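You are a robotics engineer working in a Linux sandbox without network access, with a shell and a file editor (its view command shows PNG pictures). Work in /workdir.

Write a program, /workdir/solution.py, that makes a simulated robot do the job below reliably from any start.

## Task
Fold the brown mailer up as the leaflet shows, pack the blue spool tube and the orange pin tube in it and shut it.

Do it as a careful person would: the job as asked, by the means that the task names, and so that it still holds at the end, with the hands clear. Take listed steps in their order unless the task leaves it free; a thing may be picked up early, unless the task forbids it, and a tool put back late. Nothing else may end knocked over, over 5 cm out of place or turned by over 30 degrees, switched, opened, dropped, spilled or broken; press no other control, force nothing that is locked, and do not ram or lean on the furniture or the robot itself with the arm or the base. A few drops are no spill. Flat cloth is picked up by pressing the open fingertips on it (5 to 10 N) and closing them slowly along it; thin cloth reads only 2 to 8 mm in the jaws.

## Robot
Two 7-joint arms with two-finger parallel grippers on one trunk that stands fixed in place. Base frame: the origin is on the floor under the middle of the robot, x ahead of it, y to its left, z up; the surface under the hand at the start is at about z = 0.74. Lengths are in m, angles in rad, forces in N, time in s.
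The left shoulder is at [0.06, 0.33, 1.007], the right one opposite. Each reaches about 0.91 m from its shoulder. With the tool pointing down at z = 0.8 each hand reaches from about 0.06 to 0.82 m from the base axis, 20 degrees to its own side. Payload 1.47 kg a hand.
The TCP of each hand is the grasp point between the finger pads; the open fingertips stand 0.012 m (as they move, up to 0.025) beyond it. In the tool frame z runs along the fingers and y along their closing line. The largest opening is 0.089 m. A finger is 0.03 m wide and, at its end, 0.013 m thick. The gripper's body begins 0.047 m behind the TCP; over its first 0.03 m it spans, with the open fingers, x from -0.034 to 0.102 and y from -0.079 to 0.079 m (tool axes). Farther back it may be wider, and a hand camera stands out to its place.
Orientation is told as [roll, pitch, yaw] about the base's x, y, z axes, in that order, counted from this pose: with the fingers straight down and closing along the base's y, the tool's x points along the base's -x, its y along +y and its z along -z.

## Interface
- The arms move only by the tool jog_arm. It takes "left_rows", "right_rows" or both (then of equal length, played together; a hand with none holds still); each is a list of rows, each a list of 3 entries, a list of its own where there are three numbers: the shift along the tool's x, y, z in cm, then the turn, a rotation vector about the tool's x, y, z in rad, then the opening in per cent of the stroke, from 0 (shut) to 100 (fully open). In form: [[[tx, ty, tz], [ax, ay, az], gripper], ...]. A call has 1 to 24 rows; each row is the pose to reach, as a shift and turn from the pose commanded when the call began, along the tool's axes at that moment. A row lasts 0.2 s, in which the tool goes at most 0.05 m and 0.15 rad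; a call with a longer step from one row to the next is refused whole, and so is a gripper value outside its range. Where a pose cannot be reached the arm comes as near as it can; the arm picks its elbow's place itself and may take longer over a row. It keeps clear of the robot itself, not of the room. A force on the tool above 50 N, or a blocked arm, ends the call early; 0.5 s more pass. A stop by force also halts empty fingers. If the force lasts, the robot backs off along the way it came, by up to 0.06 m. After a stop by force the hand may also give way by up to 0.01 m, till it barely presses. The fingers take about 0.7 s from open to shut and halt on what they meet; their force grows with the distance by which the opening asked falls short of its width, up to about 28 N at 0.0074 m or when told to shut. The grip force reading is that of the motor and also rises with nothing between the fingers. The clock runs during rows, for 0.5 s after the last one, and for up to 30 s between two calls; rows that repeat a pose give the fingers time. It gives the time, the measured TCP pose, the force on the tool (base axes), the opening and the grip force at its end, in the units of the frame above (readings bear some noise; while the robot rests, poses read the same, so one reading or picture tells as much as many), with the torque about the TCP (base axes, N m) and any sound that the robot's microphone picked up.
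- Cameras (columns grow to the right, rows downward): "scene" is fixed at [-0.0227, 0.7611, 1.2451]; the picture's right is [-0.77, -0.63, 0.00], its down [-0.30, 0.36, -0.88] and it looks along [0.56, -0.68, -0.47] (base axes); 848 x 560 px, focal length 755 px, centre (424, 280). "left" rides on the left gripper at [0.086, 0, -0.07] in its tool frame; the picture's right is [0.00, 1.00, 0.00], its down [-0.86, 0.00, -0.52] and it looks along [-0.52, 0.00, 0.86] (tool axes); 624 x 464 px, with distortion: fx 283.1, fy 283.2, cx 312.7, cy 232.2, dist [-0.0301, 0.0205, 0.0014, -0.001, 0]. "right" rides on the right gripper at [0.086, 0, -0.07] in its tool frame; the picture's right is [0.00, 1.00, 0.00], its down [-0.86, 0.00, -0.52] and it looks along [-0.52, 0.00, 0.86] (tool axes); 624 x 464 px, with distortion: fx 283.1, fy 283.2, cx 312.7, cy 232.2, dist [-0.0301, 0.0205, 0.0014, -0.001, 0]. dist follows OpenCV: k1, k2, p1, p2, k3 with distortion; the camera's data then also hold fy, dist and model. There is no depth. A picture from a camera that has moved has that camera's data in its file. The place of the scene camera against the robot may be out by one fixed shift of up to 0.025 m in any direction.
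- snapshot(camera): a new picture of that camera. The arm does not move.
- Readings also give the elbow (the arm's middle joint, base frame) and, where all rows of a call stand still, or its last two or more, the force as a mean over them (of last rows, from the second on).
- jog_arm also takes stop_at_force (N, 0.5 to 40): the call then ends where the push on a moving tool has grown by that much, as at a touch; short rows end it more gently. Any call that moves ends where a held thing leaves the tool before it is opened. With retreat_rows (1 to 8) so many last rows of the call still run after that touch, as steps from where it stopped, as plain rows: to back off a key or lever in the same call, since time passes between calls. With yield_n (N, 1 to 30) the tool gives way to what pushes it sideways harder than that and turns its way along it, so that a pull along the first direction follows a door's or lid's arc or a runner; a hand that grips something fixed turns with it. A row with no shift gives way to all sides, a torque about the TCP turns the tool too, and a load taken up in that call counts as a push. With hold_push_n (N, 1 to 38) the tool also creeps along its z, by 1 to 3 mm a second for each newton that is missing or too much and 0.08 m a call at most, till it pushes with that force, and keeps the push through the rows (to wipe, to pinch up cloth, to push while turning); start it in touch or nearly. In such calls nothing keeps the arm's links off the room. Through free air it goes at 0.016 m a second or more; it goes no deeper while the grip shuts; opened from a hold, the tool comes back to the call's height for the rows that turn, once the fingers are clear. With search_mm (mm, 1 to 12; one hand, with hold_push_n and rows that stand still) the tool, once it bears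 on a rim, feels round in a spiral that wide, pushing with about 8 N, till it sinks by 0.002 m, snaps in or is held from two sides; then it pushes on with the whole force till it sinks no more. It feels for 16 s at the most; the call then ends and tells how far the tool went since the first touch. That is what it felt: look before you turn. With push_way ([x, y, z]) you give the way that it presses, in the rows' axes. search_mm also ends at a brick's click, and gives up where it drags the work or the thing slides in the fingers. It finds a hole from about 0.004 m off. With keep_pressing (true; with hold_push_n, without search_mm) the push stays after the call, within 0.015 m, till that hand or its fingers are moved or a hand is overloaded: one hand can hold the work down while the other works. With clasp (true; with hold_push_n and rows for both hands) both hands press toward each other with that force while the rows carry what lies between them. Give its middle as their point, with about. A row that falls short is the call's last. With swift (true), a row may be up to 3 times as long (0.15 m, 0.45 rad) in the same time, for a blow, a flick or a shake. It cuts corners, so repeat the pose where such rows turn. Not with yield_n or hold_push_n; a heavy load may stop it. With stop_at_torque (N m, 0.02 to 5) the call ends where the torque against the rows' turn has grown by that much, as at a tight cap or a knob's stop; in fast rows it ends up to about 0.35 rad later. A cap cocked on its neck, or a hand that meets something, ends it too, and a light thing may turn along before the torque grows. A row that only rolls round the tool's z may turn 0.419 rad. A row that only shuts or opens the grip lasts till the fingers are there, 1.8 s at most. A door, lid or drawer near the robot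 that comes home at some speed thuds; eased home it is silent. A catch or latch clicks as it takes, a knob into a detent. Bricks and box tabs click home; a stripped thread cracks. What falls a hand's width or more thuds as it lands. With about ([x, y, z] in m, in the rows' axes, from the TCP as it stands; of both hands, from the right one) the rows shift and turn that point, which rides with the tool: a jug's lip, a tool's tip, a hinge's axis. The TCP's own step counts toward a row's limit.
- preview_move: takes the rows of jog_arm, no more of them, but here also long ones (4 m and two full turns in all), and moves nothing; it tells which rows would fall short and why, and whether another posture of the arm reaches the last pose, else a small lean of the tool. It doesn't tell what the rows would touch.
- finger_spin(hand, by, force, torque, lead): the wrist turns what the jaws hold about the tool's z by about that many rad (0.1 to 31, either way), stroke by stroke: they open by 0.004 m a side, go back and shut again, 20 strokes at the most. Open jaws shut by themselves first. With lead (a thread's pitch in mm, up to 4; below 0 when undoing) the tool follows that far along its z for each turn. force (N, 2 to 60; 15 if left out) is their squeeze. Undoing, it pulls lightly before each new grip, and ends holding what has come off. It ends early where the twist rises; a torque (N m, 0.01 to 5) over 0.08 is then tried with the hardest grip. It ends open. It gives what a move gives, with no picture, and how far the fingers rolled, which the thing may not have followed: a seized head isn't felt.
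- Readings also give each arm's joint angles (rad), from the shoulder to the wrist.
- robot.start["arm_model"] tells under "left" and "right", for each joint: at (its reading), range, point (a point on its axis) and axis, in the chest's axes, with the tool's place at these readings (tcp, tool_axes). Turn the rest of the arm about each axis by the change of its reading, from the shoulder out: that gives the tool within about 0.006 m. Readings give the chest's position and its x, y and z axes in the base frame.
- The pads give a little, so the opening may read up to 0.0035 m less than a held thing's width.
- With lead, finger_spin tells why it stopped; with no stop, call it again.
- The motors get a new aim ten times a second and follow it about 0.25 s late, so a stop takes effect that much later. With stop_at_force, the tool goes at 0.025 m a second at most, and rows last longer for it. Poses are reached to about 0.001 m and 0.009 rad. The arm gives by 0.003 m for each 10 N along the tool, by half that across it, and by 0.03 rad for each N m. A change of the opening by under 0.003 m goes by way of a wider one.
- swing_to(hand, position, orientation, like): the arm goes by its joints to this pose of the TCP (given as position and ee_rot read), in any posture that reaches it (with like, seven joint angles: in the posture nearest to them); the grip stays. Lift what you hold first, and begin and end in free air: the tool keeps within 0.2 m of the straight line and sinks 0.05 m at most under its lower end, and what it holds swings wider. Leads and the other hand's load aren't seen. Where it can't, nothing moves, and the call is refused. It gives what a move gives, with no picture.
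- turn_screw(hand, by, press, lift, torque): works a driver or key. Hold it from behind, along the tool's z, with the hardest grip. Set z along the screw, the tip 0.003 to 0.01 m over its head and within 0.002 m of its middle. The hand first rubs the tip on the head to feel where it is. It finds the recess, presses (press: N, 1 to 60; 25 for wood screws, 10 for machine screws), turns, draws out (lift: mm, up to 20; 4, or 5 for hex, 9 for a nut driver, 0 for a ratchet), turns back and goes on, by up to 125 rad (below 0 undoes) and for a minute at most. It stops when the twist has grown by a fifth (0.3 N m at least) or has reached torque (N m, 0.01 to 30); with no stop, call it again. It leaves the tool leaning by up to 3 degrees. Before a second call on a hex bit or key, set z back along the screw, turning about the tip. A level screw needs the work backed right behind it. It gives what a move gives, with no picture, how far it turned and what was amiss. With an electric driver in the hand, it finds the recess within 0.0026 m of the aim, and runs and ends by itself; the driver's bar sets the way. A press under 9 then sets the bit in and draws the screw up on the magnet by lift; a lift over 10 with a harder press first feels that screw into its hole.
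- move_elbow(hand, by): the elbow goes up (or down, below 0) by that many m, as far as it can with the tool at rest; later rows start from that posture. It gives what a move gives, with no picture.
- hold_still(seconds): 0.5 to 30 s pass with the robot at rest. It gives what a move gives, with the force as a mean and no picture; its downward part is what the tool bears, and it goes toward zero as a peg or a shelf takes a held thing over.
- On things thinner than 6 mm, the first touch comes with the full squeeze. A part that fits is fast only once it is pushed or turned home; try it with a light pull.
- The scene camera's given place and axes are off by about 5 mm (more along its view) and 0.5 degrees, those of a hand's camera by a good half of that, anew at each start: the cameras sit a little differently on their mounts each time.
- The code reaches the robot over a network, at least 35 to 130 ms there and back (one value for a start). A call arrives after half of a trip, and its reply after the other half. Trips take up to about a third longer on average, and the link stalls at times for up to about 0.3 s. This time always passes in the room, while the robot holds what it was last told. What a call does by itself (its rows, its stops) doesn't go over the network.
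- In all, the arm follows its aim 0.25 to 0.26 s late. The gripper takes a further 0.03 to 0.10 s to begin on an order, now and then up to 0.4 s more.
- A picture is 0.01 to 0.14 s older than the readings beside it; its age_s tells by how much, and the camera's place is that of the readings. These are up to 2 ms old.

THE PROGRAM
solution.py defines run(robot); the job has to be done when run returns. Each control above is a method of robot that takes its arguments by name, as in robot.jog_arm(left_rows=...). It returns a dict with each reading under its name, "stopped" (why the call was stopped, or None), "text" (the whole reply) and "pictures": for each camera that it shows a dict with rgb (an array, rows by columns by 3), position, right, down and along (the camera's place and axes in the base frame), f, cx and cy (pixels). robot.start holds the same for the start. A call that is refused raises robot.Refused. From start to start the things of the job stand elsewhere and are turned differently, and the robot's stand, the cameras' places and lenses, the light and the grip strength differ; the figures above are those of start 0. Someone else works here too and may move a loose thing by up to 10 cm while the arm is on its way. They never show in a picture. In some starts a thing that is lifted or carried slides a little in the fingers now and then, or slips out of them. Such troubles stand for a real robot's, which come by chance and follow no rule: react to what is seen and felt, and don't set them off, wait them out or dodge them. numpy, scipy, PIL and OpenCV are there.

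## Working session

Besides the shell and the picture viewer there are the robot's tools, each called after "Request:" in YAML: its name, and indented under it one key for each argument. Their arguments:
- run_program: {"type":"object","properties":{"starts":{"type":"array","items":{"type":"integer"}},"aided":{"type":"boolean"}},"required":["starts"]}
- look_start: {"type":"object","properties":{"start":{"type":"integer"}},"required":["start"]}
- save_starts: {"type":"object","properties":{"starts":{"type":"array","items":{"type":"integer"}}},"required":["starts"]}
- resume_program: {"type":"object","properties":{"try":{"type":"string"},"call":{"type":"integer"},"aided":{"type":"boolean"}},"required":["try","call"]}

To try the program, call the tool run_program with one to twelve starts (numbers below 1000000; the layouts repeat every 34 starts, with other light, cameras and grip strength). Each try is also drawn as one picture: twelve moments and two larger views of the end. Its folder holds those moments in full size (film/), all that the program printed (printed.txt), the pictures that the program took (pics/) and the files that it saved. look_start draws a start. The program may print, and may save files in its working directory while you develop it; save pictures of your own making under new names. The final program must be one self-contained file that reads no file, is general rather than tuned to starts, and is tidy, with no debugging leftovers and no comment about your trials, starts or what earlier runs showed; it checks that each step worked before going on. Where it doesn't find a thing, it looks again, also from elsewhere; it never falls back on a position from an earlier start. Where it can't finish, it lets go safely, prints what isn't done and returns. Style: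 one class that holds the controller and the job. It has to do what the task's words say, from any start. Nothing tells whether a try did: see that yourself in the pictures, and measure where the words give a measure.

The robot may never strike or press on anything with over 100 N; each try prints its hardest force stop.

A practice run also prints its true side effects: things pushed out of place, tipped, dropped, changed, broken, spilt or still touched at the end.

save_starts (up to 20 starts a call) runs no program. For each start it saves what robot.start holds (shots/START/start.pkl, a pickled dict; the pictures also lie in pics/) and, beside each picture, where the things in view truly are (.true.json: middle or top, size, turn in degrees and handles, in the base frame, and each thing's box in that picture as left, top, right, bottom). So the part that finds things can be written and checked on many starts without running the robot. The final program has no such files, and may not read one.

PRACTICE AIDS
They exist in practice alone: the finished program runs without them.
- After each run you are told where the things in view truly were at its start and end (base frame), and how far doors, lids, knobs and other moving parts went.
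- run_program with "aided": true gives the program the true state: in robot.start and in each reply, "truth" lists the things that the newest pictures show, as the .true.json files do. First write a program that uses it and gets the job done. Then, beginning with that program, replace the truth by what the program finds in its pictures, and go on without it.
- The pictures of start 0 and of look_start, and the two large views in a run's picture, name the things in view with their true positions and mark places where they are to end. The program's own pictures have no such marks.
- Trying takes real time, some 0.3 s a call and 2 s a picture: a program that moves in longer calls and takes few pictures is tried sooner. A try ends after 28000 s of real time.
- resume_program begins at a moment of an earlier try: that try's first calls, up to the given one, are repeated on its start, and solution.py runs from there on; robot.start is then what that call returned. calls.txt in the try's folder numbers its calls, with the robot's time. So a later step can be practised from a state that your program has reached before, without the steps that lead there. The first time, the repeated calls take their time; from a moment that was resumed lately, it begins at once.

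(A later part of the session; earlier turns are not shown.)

Request:
run_program:
  starts: [12,13,16,17,18,19,20,21,23,24,26,29]
  aided: true

```text
start 12: the program ran to its end; ended at 762 s after 410 calls; force stops 0; side effects: none; picture: runs/050_start12/film.png
truly, at the start (base frame, m): brown mailer middle [0.595, -0.025, 0.741], turned -135.0 degrees; blue spool tube middle [0.417, 0.175, 0.753], turned 112.0 degrees; brown mailer inside top [0.598, -0.028, 0.743], turned -135.0 degrees; orange pin tube middle [0.519, -0.293, 0.753], turned -111.0 degrees; brown mailer right inner wall middle [0.465, -0.154, 0.741], turned to -0.0 degrees (shut 90.0, open 0.0); brown mailer right wall top middle [0.488, -0.131, 0.741], turned to -0.0 degrees (shut 90.0, open 0.0); brown mailer right outer wall middle [0.511, -0.108, 0.741], turned to -0.0 degrees (shut 90.0, open 0.0); brown mailer right front ear middle [0.463, -0.044, 0.741], turned to -0.0 degrees (shut 90.0, open 0.0); brown mailer right back ear middle [0.575, -0.157, 0.741], turned to 0.0 degrees (shut 90.0, open 0.0); brown mailer front wall middle [0.538, 0.032, 0.741], turned to 0.0 degrees (shut 90.0, open 0.0); brown mailer right lid wing middle [0.638, -0.208, 0.741], turned to 0.0 degrees (shut 90.0, open 0.0); brown mailer left front ear middle [0.615, 0.107, 0.741], turned to -0.0 degrees (shut 90.0, open 0.0); brown mailer back wall middle [0.652, -0.083, 0.741], turned to -0.0 degrees (shut 90.0, open 0.0); brown mailer lid middle [0.708, -0.139, 0.741], turned to -0.0 degrees (shut 90.0, open 0.0); brown mailer left outer wall middle [0.679, 0.058, 0.741], turned to -0.0 degrees (shut 90.0, open 0.0); brown mailer left wall top middle [0.702, 0.081, 0.741], turned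 to -0.0 degrees (shut 90.0, open 0.0)
truly, at the end (base frame, m): brown mailer middle [0.491, 0.021, 0.741], turned -89.0 degrees; brown mailer right wall top middle [0.492, -0.064, 0.801], turned to 86.3 degrees (shut 90.0, open 0.0); brown mailer left wall top middle [0.489, 0.107, 0.8], turned to 93.5 degrees (shut 90.0, open 0.0); brown mailer right lid wing middle [0.493, -0.055, 0.777], turned to 92.4 degrees (shut 90.0, open 0.0); brown mailer left lid wing middle [0.49, 0.097, 0.777], turned to 92.7 degrees (shut 90.0, open 0.0); brown mailer right outer wall middle [0.492, -0.067, 0.771], turned to 89.5 degrees (shut 90.0, open 0.0); brown mailer left outer wall middle [0.489, 0.11, 0.771], turned to 89.5 degrees (shut 90.0, open 0.0); brown mailer right inner wall middle [0.492, -0.06, 0.772], turned to 93.0 degrees (shut 90.0, open 0.0); brown mailer left inner wall middle [0.489, 0.103, 0.771], turned to 85.8 degrees (shut 90.0, open 0.0); brown mailer lid middle [0.491, 0.021, 0.798], turned to 91.4 degrees (shut 90.0, open 0.0); brown mailer back wall middle [0.541, 0.022, 0.771], turned to 91.3 degrees (shut 90.0, open 0.0); brown mailer front wall middle [0.439, 0.02, 0.771], turned to 89.1 degrees (shut 90.0, open 0.0); brown mailer tuck flap middle [0.442, 0.021, 0.77], turned to 88.2 degrees (shut 90.0, open 0.0)
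truly, parts that move: brown mailer right inner wall turns from 90 (shut) to 0 (open) degrees: -0 at the start, -0 to 108.4 on the way, 93 at the end; brown mailer right wall top turns from 90 (shut) to 0 (open) degrees: -0 at the start, -0.3 to 99.1 on the way, 86.3 at the end; brown mailer right outer wall turns from 90 (shut) to 0 (open) degrees: -0 at the start, -0.1 to 90.4 on the way, 89.5 at the end; brown mailer right front ear turns from 90 (shut) to 0 (open) degrees: -0 at the start, -1.6 to 157.7 on the way, 89.4 at the end; brown mailer right back ear turns from 90 (shut) to 0 (open) degrees: 0 at the start, -36.9 to 161.8 on the way, 89.4 at the end; brown mailer front wall turns from 90 (shut) to 0 (open) degrees: 0 at the start, -0.1 to 135.1 on the way, 89.1 at the end; brown mailer right lid wing turns from 90 (shut) to 0 (open) degrees: 0 at the start, 0 to 157.7 on the way, 92.4 at the end; brown mailer left front ear turns from 90 (shut) to 0 (open) degrees: -0 at the start, -1.6 to 161.1 on the way, 89.4 at the end
The mailer is folded, packed and shut.

start 13: the program ran to its end; ended at 1030 s after 558 calls; force stops 0; side effects: none; picture: runs/050_start13/film.png
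truly, at the start (base frame, m): brown mailer middle [0.589, 0.041, 0.741], turned -144.0 degrees; blue spool tube middle [0.534, 0.408, 0.753], turned -89.0 degrees; brown mailer inside top [0.592, 0.037, 0.743], turned -144.0 degrees; orange pin tube middle [0.501, -0.247, 0.753], turned 63.0 degrees; brown mailer right inner wall middle [0.442, -0.067, 0.741], turned to 0.0 degrees (shut 90.0, open 0.0); brown mailer right wall top middle [0.467, -0.048, 0.741], turned to -0.0 degrees (shut 90.0, open 0.0); brown mailer right back ear middle [0.549, -0.087, 0.741], turned to 0.0 degrees (shut 90.0, open 0.0); brown mailer right outer wall middle [0.494, -0.029, 0.741], turned to -0.0 degrees (shut 90.0, open 0.0); brown mailer right lid wing middle [0.604, -0.147, 0.741], turned to 0.0 degrees (shut 90.0, open 0.0); brown mailer right front ear middle [0.456, 0.042, 0.741], turned to -0.0 degrees (shut 90.0, open 0.0); brown mailer back wall middle [0.637, -0.025, 0.741], turned to -0.0 degrees (shut 90.0, open 0.0); brown mailer lid middle [0.684, -0.089, 0.741], turned to -0.0 degrees (shut 90.0, open 0.0); brown mailer front wall middle [0.542, 0.106, 0.741], turned to 0.0 degrees (shut 90.0, open 0.0); brown mailer tuck flap middle [0.728, -0.15, 0.741], turned to -0.0 degrees (shut 90.0, open 0.0); brown mailer left front ear middle [0.629, 0.168, 0.741], turned to -0.0 degrees (shut 90.0, open 0.0)
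truly, at the end (base frame, m): brown mailer middle [0.498, 0.02, 0.741], turned -90.0 degrees; blue spool tube middle [0.511, 0.016, 0.756], turned -92.0 degrees; brown mailer inside top [0.502, 0.02, 0.743], turned -90.0 degrees; orange pin tube middle [0.473, 0.019, 0.756], turned 90.0 degrees; brown mailer left lid wing middle [0.548, 0.118, 0.851], turned to 1.1 degrees (shut 90.0, open 0.0); brown mailer right lid wing middle [0.548, -0.079, 0.851], turned to -0.1 degrees (shut 90.0, open 0.0); brown mailer left wall top middle [0.498, 0.105, 0.8], turned to 92.3 degrees (shut 90.0, open 0.0); brown mailer right wall top middle [0.498, -0.065, 0.8], turned to 93.6 degrees (shut 90.0, open 0.0); brown mailer left outer wall middle [0.498, 0.109, 0.771], turned to 89.5 degrees (shut 90.0, open 0.0); brown mailer right outer wall middle [0.498, -0.068, 0.771], turned to 89.5 degrees (shut 90.0, open 0.0); brown mailer left inner wall middle [0.498, 0.101, 0.771], turned to 87.0 degrees (shut 90.0, open 0.0); brown mailer left front ear middle [0.47, 0.105, 0.769], turned to 89.5 degrees (shut 90.0, open 0.0); brown mailer tuck flap middle [0.547, 0.02, 0.926], turned to 0.1 degrees (shut 90.0, open 0.0); brown mailer right inner wall middle [0.498, -0.061, 0.771], turned to 85.7 degrees (shut 90.0, open 0.0); brown mailer lid middle [0.548, 0.02, 0.85], turned to -0.1 degrees (shut 90.0, open 0.0); brown mailer front wall middle [0.447, 0.02, 0.771], turned to 90.2 degrees (shut 90.0, open 0.0)
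truly, parts that move: brown mailer right inner wall turns from 90 (shut) to 0 (open) degrees: 0 at the start, 0 to 109.5 on the way, 85.7 at the end; brown mailer right wall top turns from 90 (shut) to 0 (open) degrees: -0 at the start, -0.3 to 98.9 on the way, 93.6 at the end; brown mailer right back ear turns from 90 (shut) to 0 (open) degrees: 0 at the start, -31.3 to 157.3 on the way, 90 at the end; brown mailer right outer wall turns from 90 (shut) to 0 (open) degrees: -0 at the start, -0.1 to 90.5 on the way, 89.5 at the end; brown mailer right lid wing turns from 90 (shut) to 0 (open) degrees: 0 at the start, -0.1 to 0.5 on the way, -0.1 at the end; brown mailer right front ear turns from 90 (shut) to 0 (open) degrees: -0 at the start, -4.3 to 162.4 on the way, 89.5 at the end; brown mailer back wall turns from 90 (shut) to 0 (open) degrees: -0 at the start, -0.1 to 149.2 on the way, 90.9 at the end; brown mailer lid turns from 90 (shut) to 0 (open) degrees: -0 at the start, -1.2 to 14.6 on the way, -0.1 at the end
Stopped: the blue spool tube does not lie in the box. Not done: pack the orange pin tube, fold the right wing, fold the left wing and the flap, shut the lid.

start 16: the program ran to its end; ended at 806 s after 425 calls; force stops 0; side effects: none; picture: runs/050_start16/film.png
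truly, at the start (base frame, m): brown mailer middle [0.547, 0.001, 0.741], turned -35.0 degrees; blue spool tube middle [0.531, 0.357, 0.753], turned 9.0 degrees; brown mailer inside top [0.549, 0.004, 0.743], turned -35.0 degrees; orange pin tube middle [0.361, -0.089, 0.753], turned -127.0 degrees; brown mailer front wall middle [0.501, -0.066, 0.741], turned to 0.0 degrees (shut 90.0, open 0.0); brown mailer right front ear middle [0.59, -0.126, 0.741], turned to -0.0 degrees (shut 90.0, open 0.0); brown mailer left lid wing middle [0.557, 0.189, 0.741], turned to 0.0 degrees (shut 90.0, open 0.0); brown mailer left back ear middle [0.504, 0.127, 0.741], turned to 0.0 degrees (shut 90.0, open 0.0); brown mailer left front ear middle [0.414, -0.004, 0.741], turned to -0.0 degrees (shut 90.0, open 0.0); brown mailer left inner wall middle [0.397, 0.104, 0.741], turned to -0.0 degrees (shut 90.0, open 0.0); brown mailer left wall top middle [0.423, 0.086, 0.741], turned to -0.0 degrees (shut 90.0, open 0.0); brown mailer left outer wall middle [0.45, 0.068, 0.741], turned to -0.0 degrees (shut 90.0, open 0.0); brown mailer right outer wall middle [0.644, -0.066, 0.741], turned to -0.0 degrees (shut 90.0, open 0.0); brown mailer right wall top middle [0.671, -0.085, 0.741], turned to -0.0 degrees (shut 90.0, open 0.0); brown mailer lid middle [0.638, 0.133, 0.741], turned to -0.0 degrees (shut 90.0, open 0.0); brown mailer tuck flap middle [0.681, 0.195, 0.741], turned to -0.0 degrees (shut 90.0, open 0.0)
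truly, at the end (base frame, m): brown mailer middle [0.492, 0.023, 0.741], turned -88.0 degrees; brown mailer left wall top middle [0.489, 0.108, 0.8], turned to 93.1 degrees (shut 90.0, open 0.0); brown mailer right wall top middle [0.496, -0.062, 0.8], turned to 92.7 degrees (shut 90.0, open 0.0); brown mailer left lid wing middle [0.491, 0.099, 0.777], turned to 92.5 degrees (shut 90.0, open 0.0); brown mailer right lid wing middle [0.496, -0.053, 0.777], turned to 91.6 degrees (shut 90.0, open 0.0); brown mailer left outer wall middle [0.489, 0.111, 0.771], turned to 89.5 degrees (shut 90.0, open 0.0); brown mailer right outer wall middle [0.496, -0.066, 0.771], turned to 89.6 degrees (shut 90.0, open 0.0); brown mailer left inner wall middle [0.489, 0.104, 0.771], turned to 86.2 degrees (shut 90.0, open 0.0); brown mailer right inner wall middle [0.495, -0.058, 0.771], turned to 86.6 degrees (shut 90.0, open 0.0); brown mailer lid middle [0.493, 0.023, 0.798], turned to 91.4 degrees (shut 90.0, open 0.0); brown mailer back wall middle [0.543, 0.025, 0.771], turned to 91.3 degrees (shut 90.0, open 0.0); brown mailer front wall middle [0.44, 0.021, 0.771], turned to 89.0 degrees (shut 90.0, open 0.0); brown mailer tuck flap middle [0.443, 0.021, 0.77], turned to 88.2 degrees (shut 90.0, open 0.0); leaflet middle [0.877, 0.118, 0.873], turned -91.0 degrees
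truly, parts that move: brown mailer front wall turns from 90 (shut) to 0 (open) degrees: 0 at the start, -0.1 to 137.2 on the way, 89 at the end; brown mailer right front ear turns from 90 (shut) to 0 (open) degrees: -0 at the start, -5.1 to 160.8 on the way, 89.6 at the end; brown mailer left lid wing turns from 90 (shut) to 0 (open) degrees: 0 at the start, 0 to 158.3 on the way, 92.5 at the end; brown mailer left back ear turns from 90 (shut) to 0 (open) degrees: 0 at the start, -30.7 to 149.5 on the way, 89.5 at the end; brown mailer left front ear turns from 90 (shut) to 0 (open) degrees: -0 at the start, -5.1 to 157.7 on the way, 89.4 at the end; brown mailer left inner wall turns from 90 (shut) to 0 (open) degrees: -0 at the start, -0 to 109.2 on the way, 86.2 at the end; brown mailer left wall top turns from 90 (shut) to 0 (open) degrees: -0 at the start, -0 to 99.2 on the way, 93.1 at the end; brown mailer left outer wall turns from 90 (shut) to 0 (open) degrees: -0 at the start, -0.1 to 90.4 on the way, 89.5 at the end
The mailer is folded, packed and shut.

start 17: the program ran to its end; ended at 772 s after 402 calls; force stops 0; side effects: none; picture: runs/050_start17/film.png
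truly, at the start (base frame, m): brown mailer middle [0.519, 0.142, 0.741], turned -104.0 degrees; blue spool tube middle [0.427, 0.309, 0.753], turned 46.0 degrees; brown mailer inside top [0.523, 0.141, 0.743], turned -104.0 degrees; orange pin tube middle [0.622, -0.138, 0.753], turned 121.0 degrees; brown mailer right inner wall middle [0.474, -0.035, 0.741], turned to -0.0 degrees (shut 90.0, open 0.0); brown mailer right wall top middle [0.482, -0.004, 0.741], turned to -0.0 degrees (shut 90.0, open 0.0); brown mailer right outer wall middle [0.49, 0.028, 0.741], turned to -0.0 degrees (shut 90.0, open 0.0); brown mailer right front ear middle [0.415, 0.058, 0.741], turned to -0.0 degrees (shut 90.0, open 0.0); brown mailer right back ear middle [0.57, 0.018, 0.741], turned to 0.0 degrees (shut 90.0, open 0.0); brown mailer right lid wing middle [0.65, 0.007, 0.741], turned to 0.0 degrees (shut 90.0, open 0.0); brown mailer left front ear middle [0.469, 0.266, 0.741], turned to -0.0 degrees (shut 90.0, open 0.0); brown mailer front wall middle [0.441, 0.162, 0.741], turned to 0.0 degrees (shut 90.0, open 0.0); brown mailer back wall middle [0.598, 0.122, 0.741], turned to -0.0 degrees (shut 90.0, open 0.0); brown mailer left inner wall middle [0.564, 0.319, 0.741], turned to -0.0 degrees (shut 90.0, open 0.0); brown mailer left wall top middle [0.556, 0.288, 0.741], turned to -0.0 degrees (shut 90.0, open 0.0); brown mailer left outer wall middle [0.548, 0.256, 0.741], turned to -0.0 degrees (shut 90.0, open 0.0)
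truly, at the end (base frame, m): brown mailer middle [0.491, 0.02, 0.741], turned -90.0 degrees; brown mailer right wall top middle [0.492, -0.065, 0.8], turned to 92.2 degrees (shut 90.0, open 0.0); brown mailer left wall top middle [0.491, 0.105, 0.8], turned to 91.7 degrees (shut 90.0, open 0.0); brown mailer right lid wing middle [0.493, -0.056, 0.777], turned to 92.2 degrees (shut 90.0, open 0.0); brown mailer left lid wing middle [0.492, 0.097, 0.777], turned to 91.0 degrees (shut 90.0, open 0.0); brown mailer right outer wall middle [0.492, -0.069, 0.771], turned to 89.5 degrees (shut 90.0, open 0.0); brown mailer left outer wall middle [0.491, 0.108, 0.771], turned to 89.5 degrees (shut 90.0, open 0.0); brown mailer right inner wall middle [0.492, -0.062, 0.771], turned to 87.1 degrees (shut 90.0, open 0.0); brown mailer left inner wall middle [0.491, 0.101, 0.772], turned to 87.6 degrees (shut 90.0, open 0.0); brown mailer lid middle [0.491, 0.02, 0.798], turned to 91.4 degrees (shut 90.0, open 0.0); brown mailer back wall middle [0.542, 0.02, 0.771], turned to 91.3 degrees (shut 90.0, open 0.0); brown mailer front wall middle [0.439, 0.02, 0.771], turned to 89.1 degrees (shut 90.0, open 0.0); brown mailer tuck flap middle [0.442, 0.02, 0.77], turned to 88.2 degrees (shut 90.0, open 0.0)
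truly, parts that move: brown mailer right inner wall turns from 90 (shut) to 0 (open) degrees: -0 at the start, -0 to 110.5 on the way, 87.1 at the end; brown mailer right wall top turns from 90 (shut) to 0 (open) degrees: -0 at the start, -0.4 to 98.8 on the way, 92.2 at the end; brown mailer right outer wall turns from 90 (shut) to 0 (open) degrees: -0 at the start, -0.1 to 90.5 on the way, 89.5 at the end; brown mailer right front ear turns from 90 (shut) to 0 (open) degrees: -0 at the start, -3.7 to 160.4 on the way, 89.4 at the end; brown mailer right back ear turns from 90 (shut) to 0 (open) degrees: 0 at the start, -30.5 to 161.8 on the way, 89.5 at the end; brown mailer right lid wing turns from 90 (shut) to 0 (open) degrees: 0 at the start, -3.2 to 158.3 on the way, 92.2 at the end; brown mailer left front ear turns from 90 (shut) to 0 (open) degrees: -0 at the start, -3.7 to 158 on the way, 89.4 at the end; brown mailer front wall turns from 90 (shut) to 0 (open) degrees: 0 at the start, 0 to 136.5 on the way, 89.1 at the end
The mailer is folded, packed and shut.

start 18: the program ran to its end; ended at 932 s after 513 calls; force stops 0; side effects: none; picture: runs/050_start18/film.png
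truly, at the start (base frame, m): brown mailer middle [0.524, -0.006, 0.741], turned -11.0 degrees; blue spool tube middle [0.476, 0.33, 0.753], turned -106.0 degrees; brown mailer inside top [0.525, -0.002, 0.743], turned -11.0 degrees; orange pin tube middle [0.413, -0.321, 0.753], turned -159.0 degrees; brown mailer left lid wing middle [0.457, 0.17, 0.741], turned to 0.0 degrees (shut 90.0, open 0.0); brown mailer tuck flap middle [0.568, 0.226, 0.741], turned to -0.0 degrees (shut 90.0, open 0.0); brown mailer lid middle [0.554, 0.152, 0.741], turned to -0.0 degrees (shut 90.0, open 0.0); brown mailer left back ear middle [0.433, 0.092, 0.741], turned to 0.0 degrees (shut 90.0, open 0.0); brown mailer back wall middle [0.539, 0.074, 0.741], turned to -0.0 degrees (shut 90.0, open 0.0); brown mailer right front ear middle [0.615, -0.104, 0.741], turned to -0.0 degrees (shut 90.0, open 0.0); brown mailer right lid wing middle [0.651, 0.134, 0.741], turned to 0.0 degrees (shut 90.0, open 0.0); brown mailer front wall middle [0.509, -0.085, 0.741], turned to 0.0 degrees (shut 90.0, open 0.0); brown mailer left outer wall middle [0.408, 0.016, 0.741], turned to -0.0 degrees (shut 90.0, open 0.0); brown mailer left wall top middle [0.376, 0.022, 0.741], turned to -0.0 degrees (shut 90.0, open 0.0); brown mailer left inner wall middle [0.344, 0.028, 0.741], turned to -0.0 degrees (shut 90.0, open 0.0); brown mailer right back ear middle [0.644, 0.052, 0.741], turned to 0.0 degrees (shut 90.0, open 0.0)
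truly, at the end (base frame, m): brown mailer middle [0.487, 0.018, 0.741], turned -88.0 degrees; blue spool tube middle [0.5, 0.017, 0.756], turned -88.0 degrees; brown mailer inside top [0.491, 0.018, 0.743], turned -88.0 degrees; orange pin tube middle [0.434, -0.346, 0.753], turned -180.0 degrees; brown mailer right lid wing middle [0.545, -0.078, 0.851], turned to -1.0 degrees (shut 90.0, open 0.0); brown mailer left lid wing middle [0.537, 0.118, 0.85], turned to 0.5 degrees (shut 90.0, open 0.0); brown mailer right wall top middle [0.49, -0.067, 0.8], turned to 92.9 degrees (shut 90.0, open 0.0); brown mailer left wall top middle [0.484, 0.103, 0.8], turned to 88.9 degrees (shut 90.0, open 0.0); brown mailer right outer wall middle [0.49, -0.07, 0.771], turned to 89.5 degrees (shut 90.0, open 0.0); brown mailer left outer wall middle [0.484, 0.107, 0.771], turned to 89.5 degrees (shut 90.0, open 0.0); brown mailer right inner wall middle [0.49, -0.063, 0.771], turned to 86.4 degrees (shut 90.0, open 0.0); brown mailer tuck flap middle [0.54, 0.02, 0.926], turned to 0.0 degrees (shut 90.0, open 0.0); brown mailer left inner wall middle [0.484, 0.099, 0.772], turned to 90.4 degrees (shut 90.0, open 0.0); brown mailer right back ear middle [0.52, -0.066, 0.77], turned to 89.4 degrees (shut 90.0, open 0.0); brown mailer left front ear middle [0.455, 0.102, 0.77], turned to 89.4 degrees (shut 90.0, open 0.0); brown mailer lid middle [0.541, 0.02, 0.85], turned to 3.0 degrees (shut 90.0, open 0.0)
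truly, parts that move: brown mailer left lid wing turns from 90 (shut) to 0 (open) degrees: 0 at the start, 0 to 0.9 on the way, 0.5 at the end; brown mailer tuck flap turns from 90 (shut) to 0 (open) degrees: -0 at the start, -0 to 0.9 on the way, 0 at the end; brown mailer lid turns from 90 (shut) to 0 (open) degrees: -0 at the start, -0 to 14.8 on the way, 3 at the end; brown mailer left back ear turns from 90 (shut) to 0 (open) degrees: 0 at the start, -34.4 to 149.5 on the way, 89.4 at the end; brown mailer back wall turns from 90 (shut) to 0 (open) degrees: -0 at the start, -0.1 to 149.9 on the way, 87.5 at the end; brown mailer right front ear turns from 90 (shut) to 0 (open) degrees: -0 at the start, -7.6 to 159.9 on the way, 89.4 at the end; brown mailer right lid wing turns from 90 (shut) to 0 (open) degrees: 0 at the start, -3.2 to 0.4 on the way, -1 at the end; brown mailer front wall turns from 90 (shut) to 0 (open) degrees: 0 at the start, 0 to 138.5 on the way, 89.8 at the end
Stopped: the blue spool tube does not lie in the box. Not done: pack the blue spool tube, pack the orange pin tube, fold the right wing, fold the left wing and the flap, shut the lid.

start 19: the program ran to its end; ended at 842 s after 448 calls; force stops 0; side effects: none; picture: runs/050_start19/film.png
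truly, at the start (base frame, m): brown mailer middle [0.553, 0.042, 0.741], turned -106.0 degrees; blue spool tube middle [0.466, 0.258, 0.753], turned 15.0 degrees; brown mailer inside top [0.557, 0.04, 0.743], turned -106.0 degrees; orange pin tube middle [0.441, -0.249, 0.753], turned -149.0 degrees; brown mailer left front ear middle [0.505, 0.166, 0.741], turned to -0.0 degrees (shut 90.0, open 0.0); brown mailer left inner wall middle [0.602, 0.218, 0.741], turned to -0.0 degrees (shut 90.0, open 0.0); brown mailer left wall top middle [0.593, 0.187, 0.741], turned to -0.0 degrees (shut 90.0, open 0.0); brown mailer left outer wall middle [0.584, 0.155, 0.741], turned to -0.0 degrees (shut 90.0, open 0.0); brown mailer front wall middle [0.475, 0.063, 0.741], turned to 0.0 degrees (shut 90.0, open 0.0); brown mailer left back ear middle [0.658, 0.124, 0.741], turned to 0.0 degrees (shut 90.0, open 0.0); brown mailer right front ear middle [0.447, -0.041, 0.741], turned to -0.0 degrees (shut 90.0, open 0.0); brown mailer right inner wall middle [0.503, -0.135, 0.741], turned to -0.0 degrees (shut 90.0, open 0.0); brown mailer right wall top middle [0.512, -0.104, 0.741], turned to -0.0 degrees (shut 90.0, open 0.0); brown mailer right outer wall middle [0.521, -0.072, 0.741], turned to -0.0 degrees (shut 90.0, open 0.0); brown mailer back wall middle [0.631, 0.02, 0.741], turned to -0.0 degrees (shut 90.0, open 0.0); brown mailer left lid wing middle [0.734, 0.093, 0.741], turned to 0.0 degrees (shut 90.0, open 0.0)
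truly, at the end (base frame, m): brown mailer middle [0.501, 0.02, 0.741], turned -97.0 degrees; brown mailer right wall top middle [0.491, -0.065, 0.8], turned to 91.7 degrees (shut 90.0, open 0.0); brown mailer left wall top middle [0.511, 0.104, 0.8], turned to 92.2 degrees (shut 90.0, open 0.0); brown mailer right lid wing middle [0.498, -0.057, 0.777], turned to 92.9 degrees (shut 90.0, open 0.0); brown mailer right outer wall middle [0.491, -0.068, 0.771], turned to 89.5 degrees (shut 90.0, open 0.0); brown mailer right inner wall middle [0.492, -0.061, 0.772], turned to 87.6 degrees (shut 90.0, open 0.0); brown mailer left lid wing middle [0.516, 0.095, 0.777], turned to 90.9 degrees (shut 90.0, open 0.0); brown mailer left outer wall middle [0.512, 0.107, 0.771], turned to 89.5 degrees (shut 90.0, open 0.0); brown mailer right front ear middle [0.46, -0.061, 0.772], turned to 89.4 degrees (shut 90.0, open 0.0); brown mailer left front ear middle [0.48, 0.108, 0.772], turned to 89.4 degrees (shut 90.0, open 0.0); brown mailer left inner wall middle [0.511, 0.1, 0.771], turned to 87.1 degrees (shut 90.0, open 0.0); brown mailer lid middle [0.506, 0.019, 0.798], turned to 95.8 degrees (shut 90.0, open 0.0); brown mailer back wall middle [0.554, 0.013, 0.771], turned to 86.8 degrees (shut 90.0, open 0.0); brown mailer tuck flap middle [0.455, 0.025, 0.77], turned to 83.1 degrees (shut 90.0, open 0.0); brown mailer front wall middle [0.447, 0.026, 0.77], turned to 84.4 degrees (shut 90.0, open 0.0)
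truly, parts that move: brown mailer left front ear turns from 90 (shut) to 0 (open) degrees: -0 at the start, -6.3 to 158.2 on the way, 89.4 at the end; brown mailer left inner wall turns from 90 (shut) to 0 (open) degrees: -0 at the start, -0 to 109.7 on the way, 87.1 at the end; brown mailer left wall top turns from 90 (shut) to 0 (open) degrees: -0 at the start, -0 to 98.1 on the way, 92.2 at the end; brown mailer left outer wall turns from 90 (shut) to 0 (open) degrees: -0 at the start, -0.1 to 90.4 on the way, 89.5 at the end; brown mailer front wall turns from 90 (shut) to 0 (open) degrees: 0 at the start, 0 to 137.8 on the way, 84.4 at the end; brown mailer left back ear turns from 90 (shut) to 0 (open) degrees: 0 at the start, -34.5 to 150.5 on the way, 89.4 at the end; brown mailer right front ear turns from 90 (shut) to 0 (open) degrees: -0 at the start, -6.3 to 160.2 on the way, 89.4 at the end; brown mailer right inner wall turns from 90 (shut) to 0 (open) degrees: -0 at the start, -0 to 109.2 on the way, 87.6 at the end
The mailer is folded, packed and shut.

start 20: the program ran to its end; ended at 1001 s after 544 calls; force stops 0; side effects: none; picture: runs/050_start20/film.png
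truly, at the start (base frame, m): brown mailer middle [0.602, -0.105, 0.741], turned -59.0 degrees; blue spool tube middle [0.622, 0.266, 0.753], turned -70.0 degrees; brown mailer inside top [0.606, -0.103, 0.743], turned -59.0 degrees; orange pin tube middle [0.817, -0.208, 0.753], turned -99.0 degrees; brown mailer left inner wall middle [0.509, 0.052, 0.741], turned to -0.0 degrees (shut 90.0, open 0.0); brown mailer left wall top middle [0.525, 0.025, 0.741], turned to -0.0 degrees (shut 90.0, open 0.0); brown mailer left outer wall middle [0.542, -0.003, 0.741], turned to -0.0 degrees (shut 90.0, open 0.0); brown mailer left front ear middle [0.479, -0.053, 0.741], turned to -0.0 degrees (shut 90.0, open 0.0); brown mailer left back ear middle [0.616, 0.028, 0.741], turned to 0.0 degrees (shut 90.0, open 0.0); brown mailer front wall middle [0.533, -0.146, 0.741], turned to 0.0 degrees (shut 90.0, open 0.0); brown mailer right front ear middle [0.589, -0.238, 0.741], turned to -0.0 degrees (shut 90.0, open 0.0); brown mailer left lid wing middle [0.69, 0.062, 0.741], turned to 0.0 degrees (shut 90.0, open 0.0); brown mailer back wall middle [0.672, -0.063, 0.741], turned to -0.0 degrees (shut 90.0, open 0.0); brown mailer right outer wall middle [0.662, -0.206, 0.741], turned to -0.0 degrees (shut 90.0, open 0.0); brown mailer right wall top middle [0.679, -0.234, 0.741], turned to -0.0 degrees (shut 90.0, open 0.0); brown mailer right inner wall middle [0.695, -0.262, 0.741], turned to -0.0 degrees (shut 90.0, open 0.0)
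truly, at the end (base frame, m): brown mailer middle [0.547, 0.024, 0.741], turned -83.0 degrees; brown mailer left wall top middle [0.537, 0.108, 0.801], turned to 88.3 degrees (shut 90.0, open 0.0); brown mailer right wall top middle [0.557, -0.061, 0.8], turned to 91.0 degrees (shut 90.0, open 0.0); brown mailer left lid wing middle [0.539, 0.1, 0.777], turned to 91.3 degrees (shut 90.0, open 0.0); brown mailer left outer wall middle [0.537, 0.112, 0.771], turned to 89.5 degrees (shut 90.0, open 0.0); brown mailer left inner wall middle [0.538, 0.105, 0.772], turned to 91.0 degrees (shut 90.0, open 0.0); brown mailer right lid wing middle [0.557, -0.052, 0.777], turned to 91.6 degrees (shut 90.0, open 0.0); brown mailer right outer wall middle [0.557, -0.064, 0.771], turned to 89.5 degrees (shut 90.0, open 0.0); brown mailer right inner wall middle [0.556, -0.057, 0.772], turned to 88.3 degrees (shut 90.0, open 0.0); brown mailer lid middle [0.547, 0.024, 0.798], turned to 91.3 degrees (shut 90.0, open 0.0); brown mailer back wall middle [0.597, 0.029, 0.771], turned to 91.3 degrees (shut 90.0, open 0.0); brown mailer front wall middle [0.495, 0.018, 0.771], turned to 88.7 degrees (shut 90.0, open 0.0)
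truly, parts that move: brown mailer left inner wall turns from 90 (shut) to 0 (open) degrees: -0 at the start, -0 to 110.5 on the way, 91 at the end; brown mailer left wall top turns from 90 (shut) to 0 (open) degrees: -0 at the start, -0 to 98.5 on the way, 88.3 at the end; brown mailer left outer wall turns from 90 (shut) to 0 (open) degrees: -0 at the start, -0.1 to 90.4 on the way, 89.5 at the end; brown mailer left front ear turns from 90 (shut) to 0 (open) degrees: -0 at the start, -2.6 to 159.3 on the way, 89.4 at the end; brown mailer left back ear turns from 90 (shut) to 0 (open) degrees: 0 at the start, -40.4 to 149.5 on the way, 89.4 at the end; brown mailer front wall turns from 90 (shut) to 0 (open) degrees: 0 at the start, -0.3 to 135.8 on the way, 88.7 at the end; brown mailer right front ear turns from 90 (shut) to 0 (open) degrees: -0 at the start, -2.6 to 154.9 on the way, 89.4 at the end; brown mailer left lid wing turns from 90 (shut) to 0 (open) degrees: 0 at the start, 0 to 157.1 on the way, 91.3 at the end
The mailer is folded, packed and shut.

start 21: the program ran to its end; ended at 771 s after 405 calls; force stops 0; side effects: none; picture: runs/050_start21/film.png
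truly, at the start (base frame, m): brown mailer middle [0.603, 0.148, 0.741], turned -121.0 degrees; blue spool tube middle [0.545, 0.383, 0.753], turned -23.0 degrees; brown mailer inside top [0.606, 0.146, 0.743], turned -121.0 degrees; orange pin tube middle [0.663, -0.263, 0.753], turned -72.0 degrees; brown mailer right inner wall middle [0.508, -0.008, 0.741], turned to -0.0 degrees (shut 90.0, open 0.0); brown mailer front wall middle [0.533, 0.19, 0.741], turned to 0.0 degrees (shut 90.0, open 0.0); brown mailer right wall top middle [0.525, 0.019, 0.741], turned to -0.0 degrees (shut 90.0, open 0.0); brown mailer right front ear middle [0.479, 0.098, 0.741], turned to -0.0 degrees (shut 90.0, open 0.0); brown mailer left front ear middle [0.59, 0.282, 0.741], turned to -0.0 degrees (shut 90.0, open 0.0); brown mailer right outer wall middle [0.542, 0.047, 0.741], turned to -0.0 degrees (shut 90.0, open 0.0); brown mailer right back ear middle [0.615, 0.015, 0.741], turned to 0.0 degrees (shut 90.0, open 0.0)
truly, at the end (base frame, m): brown mailer middle [0.551, 0.024, 0.741], turned -88.0 degrees; brown mailer left wall top middle [0.548, 0.109, 0.8], turned to 92.8 degrees (shut 90.0, open 0.0); brown mailer right wall top middle [0.555, -0.061, 0.8], turned to 90.0 degrees (shut 90.0, open 0.0); brown mailer left lid wing middle [0.549, 0.1, 0.777], turned to 92.6 degrees (shut 90.0, open 0.0); brown mailer right lid wing middle [0.556, -0.053, 0.777], turned to 89.3 degrees (shut 90.0, open 0.0); brown mailer left outer wall middle [0.548, 0.112, 0.771], turned to 89.5 degrees (shut 90.0, open 0.0); brown mailer right outer wall middle [0.555, -0.064, 0.771], turned to 89.5 degrees (shut 90.0, open 0.0); brown mailer left inner wall middle [0.548,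 0.105, 0.771], turned to 86.5 degrees (shut 90.0, open 0.0); brown mailer right inner wall middle [0.555, -0.057, 0.772], turned to 89.3 degrees (shut 90.0, open 0.0); brown mailer lid middle [0.552, 0.024, 0.798], turned to 91.4 degrees (shut 90.0, open 0.0); brown mailer back wall middle [0.602, 0.026, 0.771], turned to 91.3 degrees (shut 90.0, open 0.0); brown mailer front wall middle [0.499, 0.022, 0.771], turned to 89.0 degrees (shut 90.0, open 0.0)
truly, parts that move: brown mailer right inner wall turns from 90 (shut) to 0 (open) degrees: -0 at the start, -0 to 109 on the way, 89.3 at the end; brown mailer front wall turns from 90 (shut) to 0 (open) degrees: 0 at the start, 0 to 136.7 on the way, 89 at the end; brown mailer right wall top turns from 90 (shut) to 0 (open) degrees: -0 at the start, -0.4 to 99.1 on the way, 90 at the end; brown mailer right front ear turns from 90 (shut) to 0 (open) degrees: -0 at the start, -4.1 to 155.2 on the way, 89.4 at the end; brown mailer left front ear turns from 90 (shut) to 0 (open) degrees: -0 at the start, -4.1 to 157.2 on the way, 89.4 at the end; brown mailer right outer wall turns from 90 (shut) to 0 (open) degrees: -0 at the start, -0 to 90.4 on the way, 89.5 at the end; brown mailer right back ear turns from 90 (shut) to 0 (open) degrees: 0 at the start, -30.1 to 160 on the way, 89.6 at the end; brown mailer right lid wing turns from 90 (shut) to 0 (open) degrees: 0 at the start, -2.1 to 154.5 on the way, 89.3 at the end
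The mailer is folded, packed and shut.

start 23: the program ran to its end; ended at 892 s after 443 calls; force stops 0; side effects: none; picture: runs/050_start23/film.png
truly, at the start (base frame, m): brown mailer middle [0.577, 0.02, 0.741], turned -33.0 degrees; blue spool tube middle [0.769, 0.309, 0.753], turned -18.0 degrees; brown mailer inside top [0.579, 0.023, 0.743], turned -33.0 degrees; orange pin tube middle [0.539, -0.253, 0.753], turned 92.0 degrees; brown mailer left front ear middle [0.443, 0.012, 0.741], turned to -0.0 degrees (shut 90.0, open 0.0); brown mailer front wall middle [0.532, -0.048, 0.741], turned to 0.0 degrees (shut 90.0, open 0.0); brown mailer left outer wall middle [0.478, 0.084, 0.741], turned to -0.0 degrees (shut 90.0, open 0.0); brown mailer left wall top middle [0.45, 0.102, 0.741], turned to -0.0 degrees (shut 90.0, open 0.0); brown mailer left inner wall middle [0.424, 0.12, 0.741], turned to -0.0 degrees (shut 90.0, open 0.0); brown mailer right front ear middle [0.623, -0.106, 0.741], turned to -0.0 degrees (shut 90.0, open 0.0); brown mailer left back ear middle [0.53, 0.145, 0.741], turned to 0.0 degrees (shut 90.0, open 0.0)
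truly, at the end (base frame, m): brown mailer middle [0.543, 0.02, 0.741], turned -85.0 degrees; blue spool tube middle [0.556, 0.019, 0.756], turned -85.0 degrees; brown mailer inside top [0.547, 0.02, 0.743], turned -85.0 degrees; orange pin tube middle [0.579, -0.345, 0.753], turned 0.0 degrees; brown mailer right lid wing middle [0.605, -0.073, 0.851], turned to -1.0 degrees (shut 90.0, open 0.0); brown mailer left lid wing middle [0.587, 0.123, 0.851], turned to 0.7 degrees (shut 90.0, open 0.0); brown mailer right wall top middle [0.551, -0.065, 0.8], turned to 93.5 degrees (shut 90.0, open 0.0); brown mailer left wall top middle [0.536, 0.105, 0.8], turned to 92.7 degrees (shut 90.0, open 0.0); brown mailer right outer wall middle [0.551, -0.068, 0.771], turned to 89.5 degrees (shut 90.0, open 0.0); brown mailer left outer wall middle [0.535, 0.108, 0.771], turned to 89.5 degrees (shut 90.0, open 0.0); brown mailer right inner wall middle [0.551, -0.061, 0.771], turned to 85.8 degrees (shut 90.0, open 0.0); brown mailer left inner wall middle [0.536, 0.101, 0.771], turned to 86.6 degrees (shut 90.0, open 0.0); brown mailer right back ear middle [0.58, -0.062, 0.77], turned to 89.4 degrees (shut 90.0, open 0.0); brown mailer tuck flap middle [0.597, 0.025, 0.926], turned to 0.4 degrees (shut 90.0, open 0.0); brown mailer left front ear middle [0.507, 0.102, 0.77], turned to 89.4 degrees (shut 90.0, open 0.0); brown mailer lid middle [0.596, 0.025, 0.85], turned to -0.8 degrees (shut 90.0, open 0.0)
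truly, parts that move: brown mailer left front ear turns from 90 (shut) to 0 (open) degrees: -0 at the start, -2.7 to 159.5 on the way, 89.4 at the end; brown mailer front wall turns from 90 (shut) to 0 (open) degrees: 0 at the start, 0 to 135.9 on the way, 89.7 at the end; brown mailer left outer wall turns from 90 (shut) to 0 (open) degrees: -0 at the start, -0.1 to 90.4 on the way, 89.5 at the end; brown mailer left wall top turns from 90 (shut) to 0 (open) degrees: -0 at the start, -0 to 98.4 on the way, 92.7 at the end; brown mailer left inner wall turns from 90 (shut) to 0 (open) degrees: -0 at the start, -0 to 109.2 on the way, 86.6 at the end; brown mailer right front ear turns from 90 (shut) to 0 (open) degrees: -0 at the start, -2.7 to 161.1 on the way, 89.4 at the end; brown mailer left back ear turns from 90 (shut) to 0 (open) degrees: 0 at the start, -34.3 to 149.4 on the way, 89.4 at the end; brown mailer right outer wall turns from 90 (shut) to 0 (open) degrees: -0 at the start, -0.1 to 90.5 on the way, 89.5 at the end
Stopped: the blue spool tube does not lie in the box. Not done: pack the blue spool tube, pack the orange pin tube, fold the right wing, fold the left wing and the flap, shut the lid.

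start 24: the program ran to its end; ended at 1035 s after 552 calls; force stops 0; side effects: none; picture: runs/050_start24/film.png
truly, at the start (base frame, m): brown mailer middle [0.544, -0.059, 0.741], turned -97.0 degrees; blue spool tube middle [0.507, 0.253, 0.753], turned 137.0 degrees; brown mailer inside top [0.548, -0.059, 0.743], turned -97.0 degrees; orange pin tube middle [0.635, -0.27, 0.753], turned -138.0 degrees; brown mailer left front ear middle [0.479, 0.058, 0.741], turned to -0.0 degrees (shut 90.0, open 0.0); brown mailer left inner wall middle [0.568, 0.123, 0.741], turned to -0.0 degrees (shut 90.0, open 0.0); brown mailer left wall top middle [0.563, 0.091, 0.741], turned to -0.0 degrees (shut 90.0, open 0.0); brown mailer left outer wall middle [0.559, 0.058, 0.741], turned to -0.0 degrees (shut 90.0, open 0.0); brown mailer front wall middle [0.464, -0.049, 0.741], turned to 0.0 degrees (shut 90.0, open 0.0); brown mailer left back ear middle [0.637, 0.038, 0.741], turned to 0.0 degrees (shut 90.0, open 0.0); brown mailer back wall middle [0.625, -0.069, 0.741], turned to -0.0 degrees (shut 90.0, open 0.0)
truly, at the end (base frame, m): brown mailer middle [0.496, 0.021, 0.741], turned -90.0 degrees; blue spool tube middle [0.508, 0.021, 0.756], turned 90.0 degrees; brown mailer inside top [0.5, 0.021, 0.743], turned -90.0 degrees; orange pin tube middle [0.47, 0.02, 0.756], turned -90.0 degrees; brown mailer left lid wing middle [0.545, 0.12, 0.851], turned to 0.8 degrees (shut 90.0, open 0.0); brown mailer right lid wing middle [0.546, -0.077, 0.851], turned to 0.3 degrees (shut 90.0, open 0.0); brown mailer left wall top middle [0.495, 0.106, 0.8], turned to 92.0 degrees (shut 90.0, open 0.0); brown mailer right wall top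 middle [0.496, -0.064, 0.8], turned to 89.4 degrees (shut 90.0, open 0.0); brown mailer left outer wall middle [0.495, 0.11, 0.771], turned to 89.5 degrees (shut 90.0, open 0.0); brown mailer right outer wall middle [0.496, -0.067, 0.771], turned to 89.5 degrees (shut 90.0, open 0.0); brown mailer right inner wall middle [0.496, -0.06, 0.772], turned to 89.9 degrees (shut 90.0, open 0.0); brown mailer left inner wall middle [0.495, 0.103, 0.771], turned to 87.3 degrees (shut 90.0, open 0.0); brown mailer tuck flap middle [0.545, 0.021, 0.926], turned to 0.3 degrees (shut 90.0, open 0.0); brown mailer left front ear middle [0.466, 0.106, 0.77], turned to 89.4 degrees (shut 90.0, open 0.0); brown mailer right back ear middle [0.525, -0.064, 0.769], turned to 89.4 degrees (shut 90.0, open 0.0); brown mailer lid middle [0.546, 0.021, 0.85], turned to 0.1 degrees (shut 90.0, open 0.0)
truly, parts that move: brown mailer left front ear turns from 90 (shut) to 0 (open) degrees: -0 at the start, -4.5 to 159.8 on the way, 89.4 at the end; brown mailer left inner wall turns from 90 (shut) to 0 (open) degrees: -0 at the start, -0 to 108.8 on the way, 87.3 at the end; brown mailer left wall top turns from 90 (shut) to 0 (open) degrees: -0 at the start, -0 to 99.2 on the way, 92 at the end; brown mailer left outer wall turns from 90 (shut) to 0 (open) degrees: -0 at the start, -0.1 to 90.4 on the way, 89.5 at the end; brown mailer front wall turns from 90 (shut) to 0 (open) degrees: 0 at the start, 0 to 137 on the way, 89.4 at the end; brown mailer left back ear turns from 90 (shut) to 0 (open) degrees: 0 at the start, -32.1 to 150.3 on the way, 89.4 at the end; brown mailer back wall turns from 90 (shut) to 0 (open) degrees: -0 at the start, -0 to 149.4 on the way, 90.6 at the end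; brown mailer left lid wing turns from 90 (shut) to 0 (open) degrees: 0 at the start, 0 to 1.1 on the way, 0.8 at the end
Stopped: the blue spool tube does not lie in the box. Not done: pack the orange pin tube, fold the right wing, fold the left wing and the flap, shut the lid.

start 26: the program ran to its end; ended at 768 s after 391 calls; force stops 0; side effects: none; picture: runs/050_start26/film.png
truly, at the start (base frame, m): brown mailer middle [0.616, 0.004, 0.741], turned -95.0 degrees; blue spool tube middle [0.562, 0.285, 0.753], turned 141.0 degrees; brown mailer inside top [0.62, 0.004, 0.743], turned -95.0 degrees; orange pin tube middle [0.714, -0.231, 0.753], turned 136.0 degrees; brown mailer left front ear middle [0.545, 0.118, 0.741], turned to -0.0 degrees (shut 90.0, open 0.0); brown mailer left inner wall middle [0.631, 0.187, 0.741], turned to -0.0 degrees (shut 90.0, open 0.0); brown mailer left wall top middle [0.628, 0.155, 0.741], turned to -0.0 degrees (shut 90.0, open 0.0); brown mailer front wall middle [0.535, 0.011, 0.741], turned to 0.0 degrees (shut 90.0, open 0.0); brown mailer left outer wall middle [0.625, 0.122, 0.741], turned to -0.0 degrees (shut 90.0, open 0.0); brown mailer left back ear middle [0.704, 0.105, 0.741], turned to 0.0 degrees (shut 90.0, open 0.0); brown mailer right front ear middle [0.528, -0.096, 0.741], turned to -0.0 degrees (shut 90.0, open 0.0)
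truly, at the end (base frame, m): brown mailer middle [0.549, 0.021, 0.741], turned -88.0 degrees; brown mailer left wall top middle [0.547, 0.106, 0.8], turned to 89.8 degrees (shut 90.0, open 0.0); brown mailer right wall top middle [0.552, -0.065, 0.8], turned to 91.6 degrees (shut 90.0, open 0.0); brown mailer left lid wing middle [0.548, 0.097, 0.777], turned to 92.1 degrees (shut 90.0, open 0.0); brown mailer right lid wing middle [0.553, -0.056, 0.777], turned to 91.6 degrees (shut 90.0, open 0.0); brown mailer left outer wall middle [0.547, 0.109, 0.771], turned to 89.5 degrees (shut 90.0, open 0.0); brown mailer right outer wall middle [0.552, -0.068, 0.771], turned to 89.5 degrees (shut 90.0, open 0.0); brown mailer left inner wall middle [0.547, 0.102, 0.772], turned to 89.5 degrees (shut 90.0, open 0.0); brown mailer right inner wall middle [0.552, -0.061, 0.772], turned to 87.7 degrees (shut 90.0, open 0.0); brown mailer lid middle [0.55, 0.021, 0.798], turned to 91.4 degrees (shut 90.0, open 0.0); brown mailer back wall middle [0.6, 0.022, 0.771], turned to 91.3 degrees (shut 90.0, open 0.0); brown mailer front wall middle [0.498, 0.019, 0.771], turned to 89.1 degrees (shut 90.0, open 0.0)
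truly, parts that move: brown mailer left front ear turns from 90 (shut) to 0 (open) degrees: -0 at the start, -6.2 to 161.3 on the way, 89.4 at the end; brown mailer left inner wall turns from 90 (shut) to 0 (open) degrees: -0 at the start, -0 to 109.5 on the way, 89.5 at the end; brown mailer left wall top turns from 90 (shut) to 0 (open) degrees: -0 at the start, -0 to 99.1 on the way, 89.8 at the end; brown mailer front wall turns from 90 (shut) to 0 (open) degrees: 0 at the start, 0 to 137.8 on the way, 89.1 at the end; brown mailer left outer wall turns from 90 (shut) to 0 (open) degrees: -0 at the start, -0.1 to 90.4 on the way, 89.5 at the end; brown mailer left back ear turns from 90 (shut) to 0 (open) degrees: 0 at the start, -31.3 to 146.1 on the way, 89.4 at the end; brown mailer right front ear turns from 90 (shut) to 0 (open) degrees: -0 at the start, -6.2 to 162.3 on the way, 89.5 at the end; brown mailer back wall turns from 90 (shut) to 0 (open) degrees: -0 at the start, -0 to 149.2 on the way, 91.3 at the end
The mailer is folded, packed and shut.

start 29: the program ran to its end; ended at 932 s after 490 calls; force stops 0; side effects: none; picture: runs/050_start29/film.png
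truly, at the start (base frame, m): brown mailer middle [0.626, 0.236, 0.742], turned -102.0 degrees; blue spool tube middle [0.531, 0.398, 0.753], turned -97.0 degrees; brown mailer inside top [0.63, 0.236, 0.743], turned -102.0 degrees; orange pin tube middle [0.65, -0.179, 0.753], turned -54.0 degrees; brown mailer front wall middle [0.547, 0.253, 0.742], turned to -0.0 degrees (shut 90.0, open 0.0); brown mailer left front ear middle [0.57, 0.358, 0.742], turned to 0.5 degrees (shut 90.0, open 0.0); brown mailer right front ear middle [0.526, 0.147, 0.742], turned to 0.1 degrees (shut 90.0, open 0.0); brown mailer left outer wall middle [0.65, 0.352, 0.742], turned to 0.1 degrees (shut 90.0, open 0.0); brown mailer left wall top middle [0.656, 0.384, 0.742], turned to 0.2 degrees (shut 90.0, open 0.0); brown mailer right inner wall middle [0.589, 0.057, 0.742], turned to 0.1 degrees (shut 90.0, open 0.0); brown mailer right outer wall middle [0.602, 0.121, 0.742], turned to -0.1 degrees (shut 90.0, open 0.0); brown mailer left inner wall middle [0.663, 0.415, 0.742], turned to 0.2 degrees (shut 90.0, open 0.0); brown mailer right wall top middle [0.595, 0.089, 0.742], turned to 0.1 degrees (shut 90.0, open 0.0); brown mailer back wall middle [0.705, 0.22, 0.742], turned to -0.0 degrees (shut 90.0, open 0.0); brown mailer left back ear middle [0.725, 0.325, 0.742], turned to 0.1 degrees (shut 90.0, open 0.0); brown mailer right back ear middle [0.682, 0.115, 0.742], turned to 0.1 degrees (shut 90.0, open 0.0)
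truly, at the end (base frame, m): brown mailer middle [0.55, 0.022, 0.741], turned -88.0 degrees; brown mailer right wall top middle [0.552, -0.063, 0.8], turned to 92.4 degrees (shut 90.0, open 0.0); brown mailer left wall top middle [0.547, 0.107, 0.8], turned to 89.8 degrees (shut 90.0, open 0.0); brown mailer right lid wing middle [0.553, -0.055, 0.777], turned to 90.5 degrees (shut 90.0, open 0.0); brown mailer left lid wing middle [0.548, 0.099, 0.777], turned to 90.5 degrees (shut 90.0, open 0.0); brown mailer right outer wall middle [0.552, -0.066, 0.771], turned to 89.5 degrees (shut 90.0, open 0.0); brown mailer left outer wall middle [0.547, 0.111, 0.771], turned to 89.5 degrees (shut 90.0, open 0.0); brown mailer right inner wall middle [0.552, -0.059, 0.771], turned to 86.9 degrees (shut 90.0, open 0.0); brown mailer left inner wall middle [0.547, 0.103, 0.772], turned to 89.5 degrees (shut 90.0, open 0.0); brown mailer lid middle [0.55, 0.022, 0.798], turned to 91.4 degrees (shut 90.0, open 0.0); brown mailer back wall middle [0.6, 0.024, 0.771], turned to 91.3 degrees (shut 90.0, open 0.0); brown mailer front wall middle [0.498, 0.02, 0.771], turned to 89.0 degrees (shut 90.0, open 0.0)
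truly, parts that move: brown mailer front wall turns from 90 (shut) to 0 (open) degrees: -0 at the start, -0 to 136.2 on the way, 89 at the end; brown mailer left front ear turns from 90 (shut) to 0 (open) degrees: 0.5 at the start, -3.2 to 157.2 on the way, 89.4 at the end; brown mailer right front ear turns from 90 (shut) to 0 (open) degrees: 0.1 at the start, -3.2 to 160.3 on the way, 89.7 at the end; brown mailer left outer wall turns from 90 (shut) to 0 (open) degrees: 0.1 at the start, -0.1 to 90.4 on the way, 89.5 at the end; brown mailer left wall top turns from 90 (shut) to 0 (open) degrees: 0.2 at the start, -0.2 to 99 on the way, 89.8 at the end; brown mailer right inner wall turns from 90 (shut) to 0 (open) degrees: 0.1 at the start, 0.1 to 108.9 on the way, 86.9 at the end; brown mailer right outer wall turns from 90 (shut) to 0 (open) degrees: -0.1 at the start, -0.1 to 90.5 on the way, 89.5 at the end; brown mailer left inner wall turns from 90 (shut) to 0 (open) degrees: 0.2 at the start, 0.1 to 109.9 on the way, 89.5 at the end
Stopped: the lid does not stay shut. Not done: shut the lid.
```

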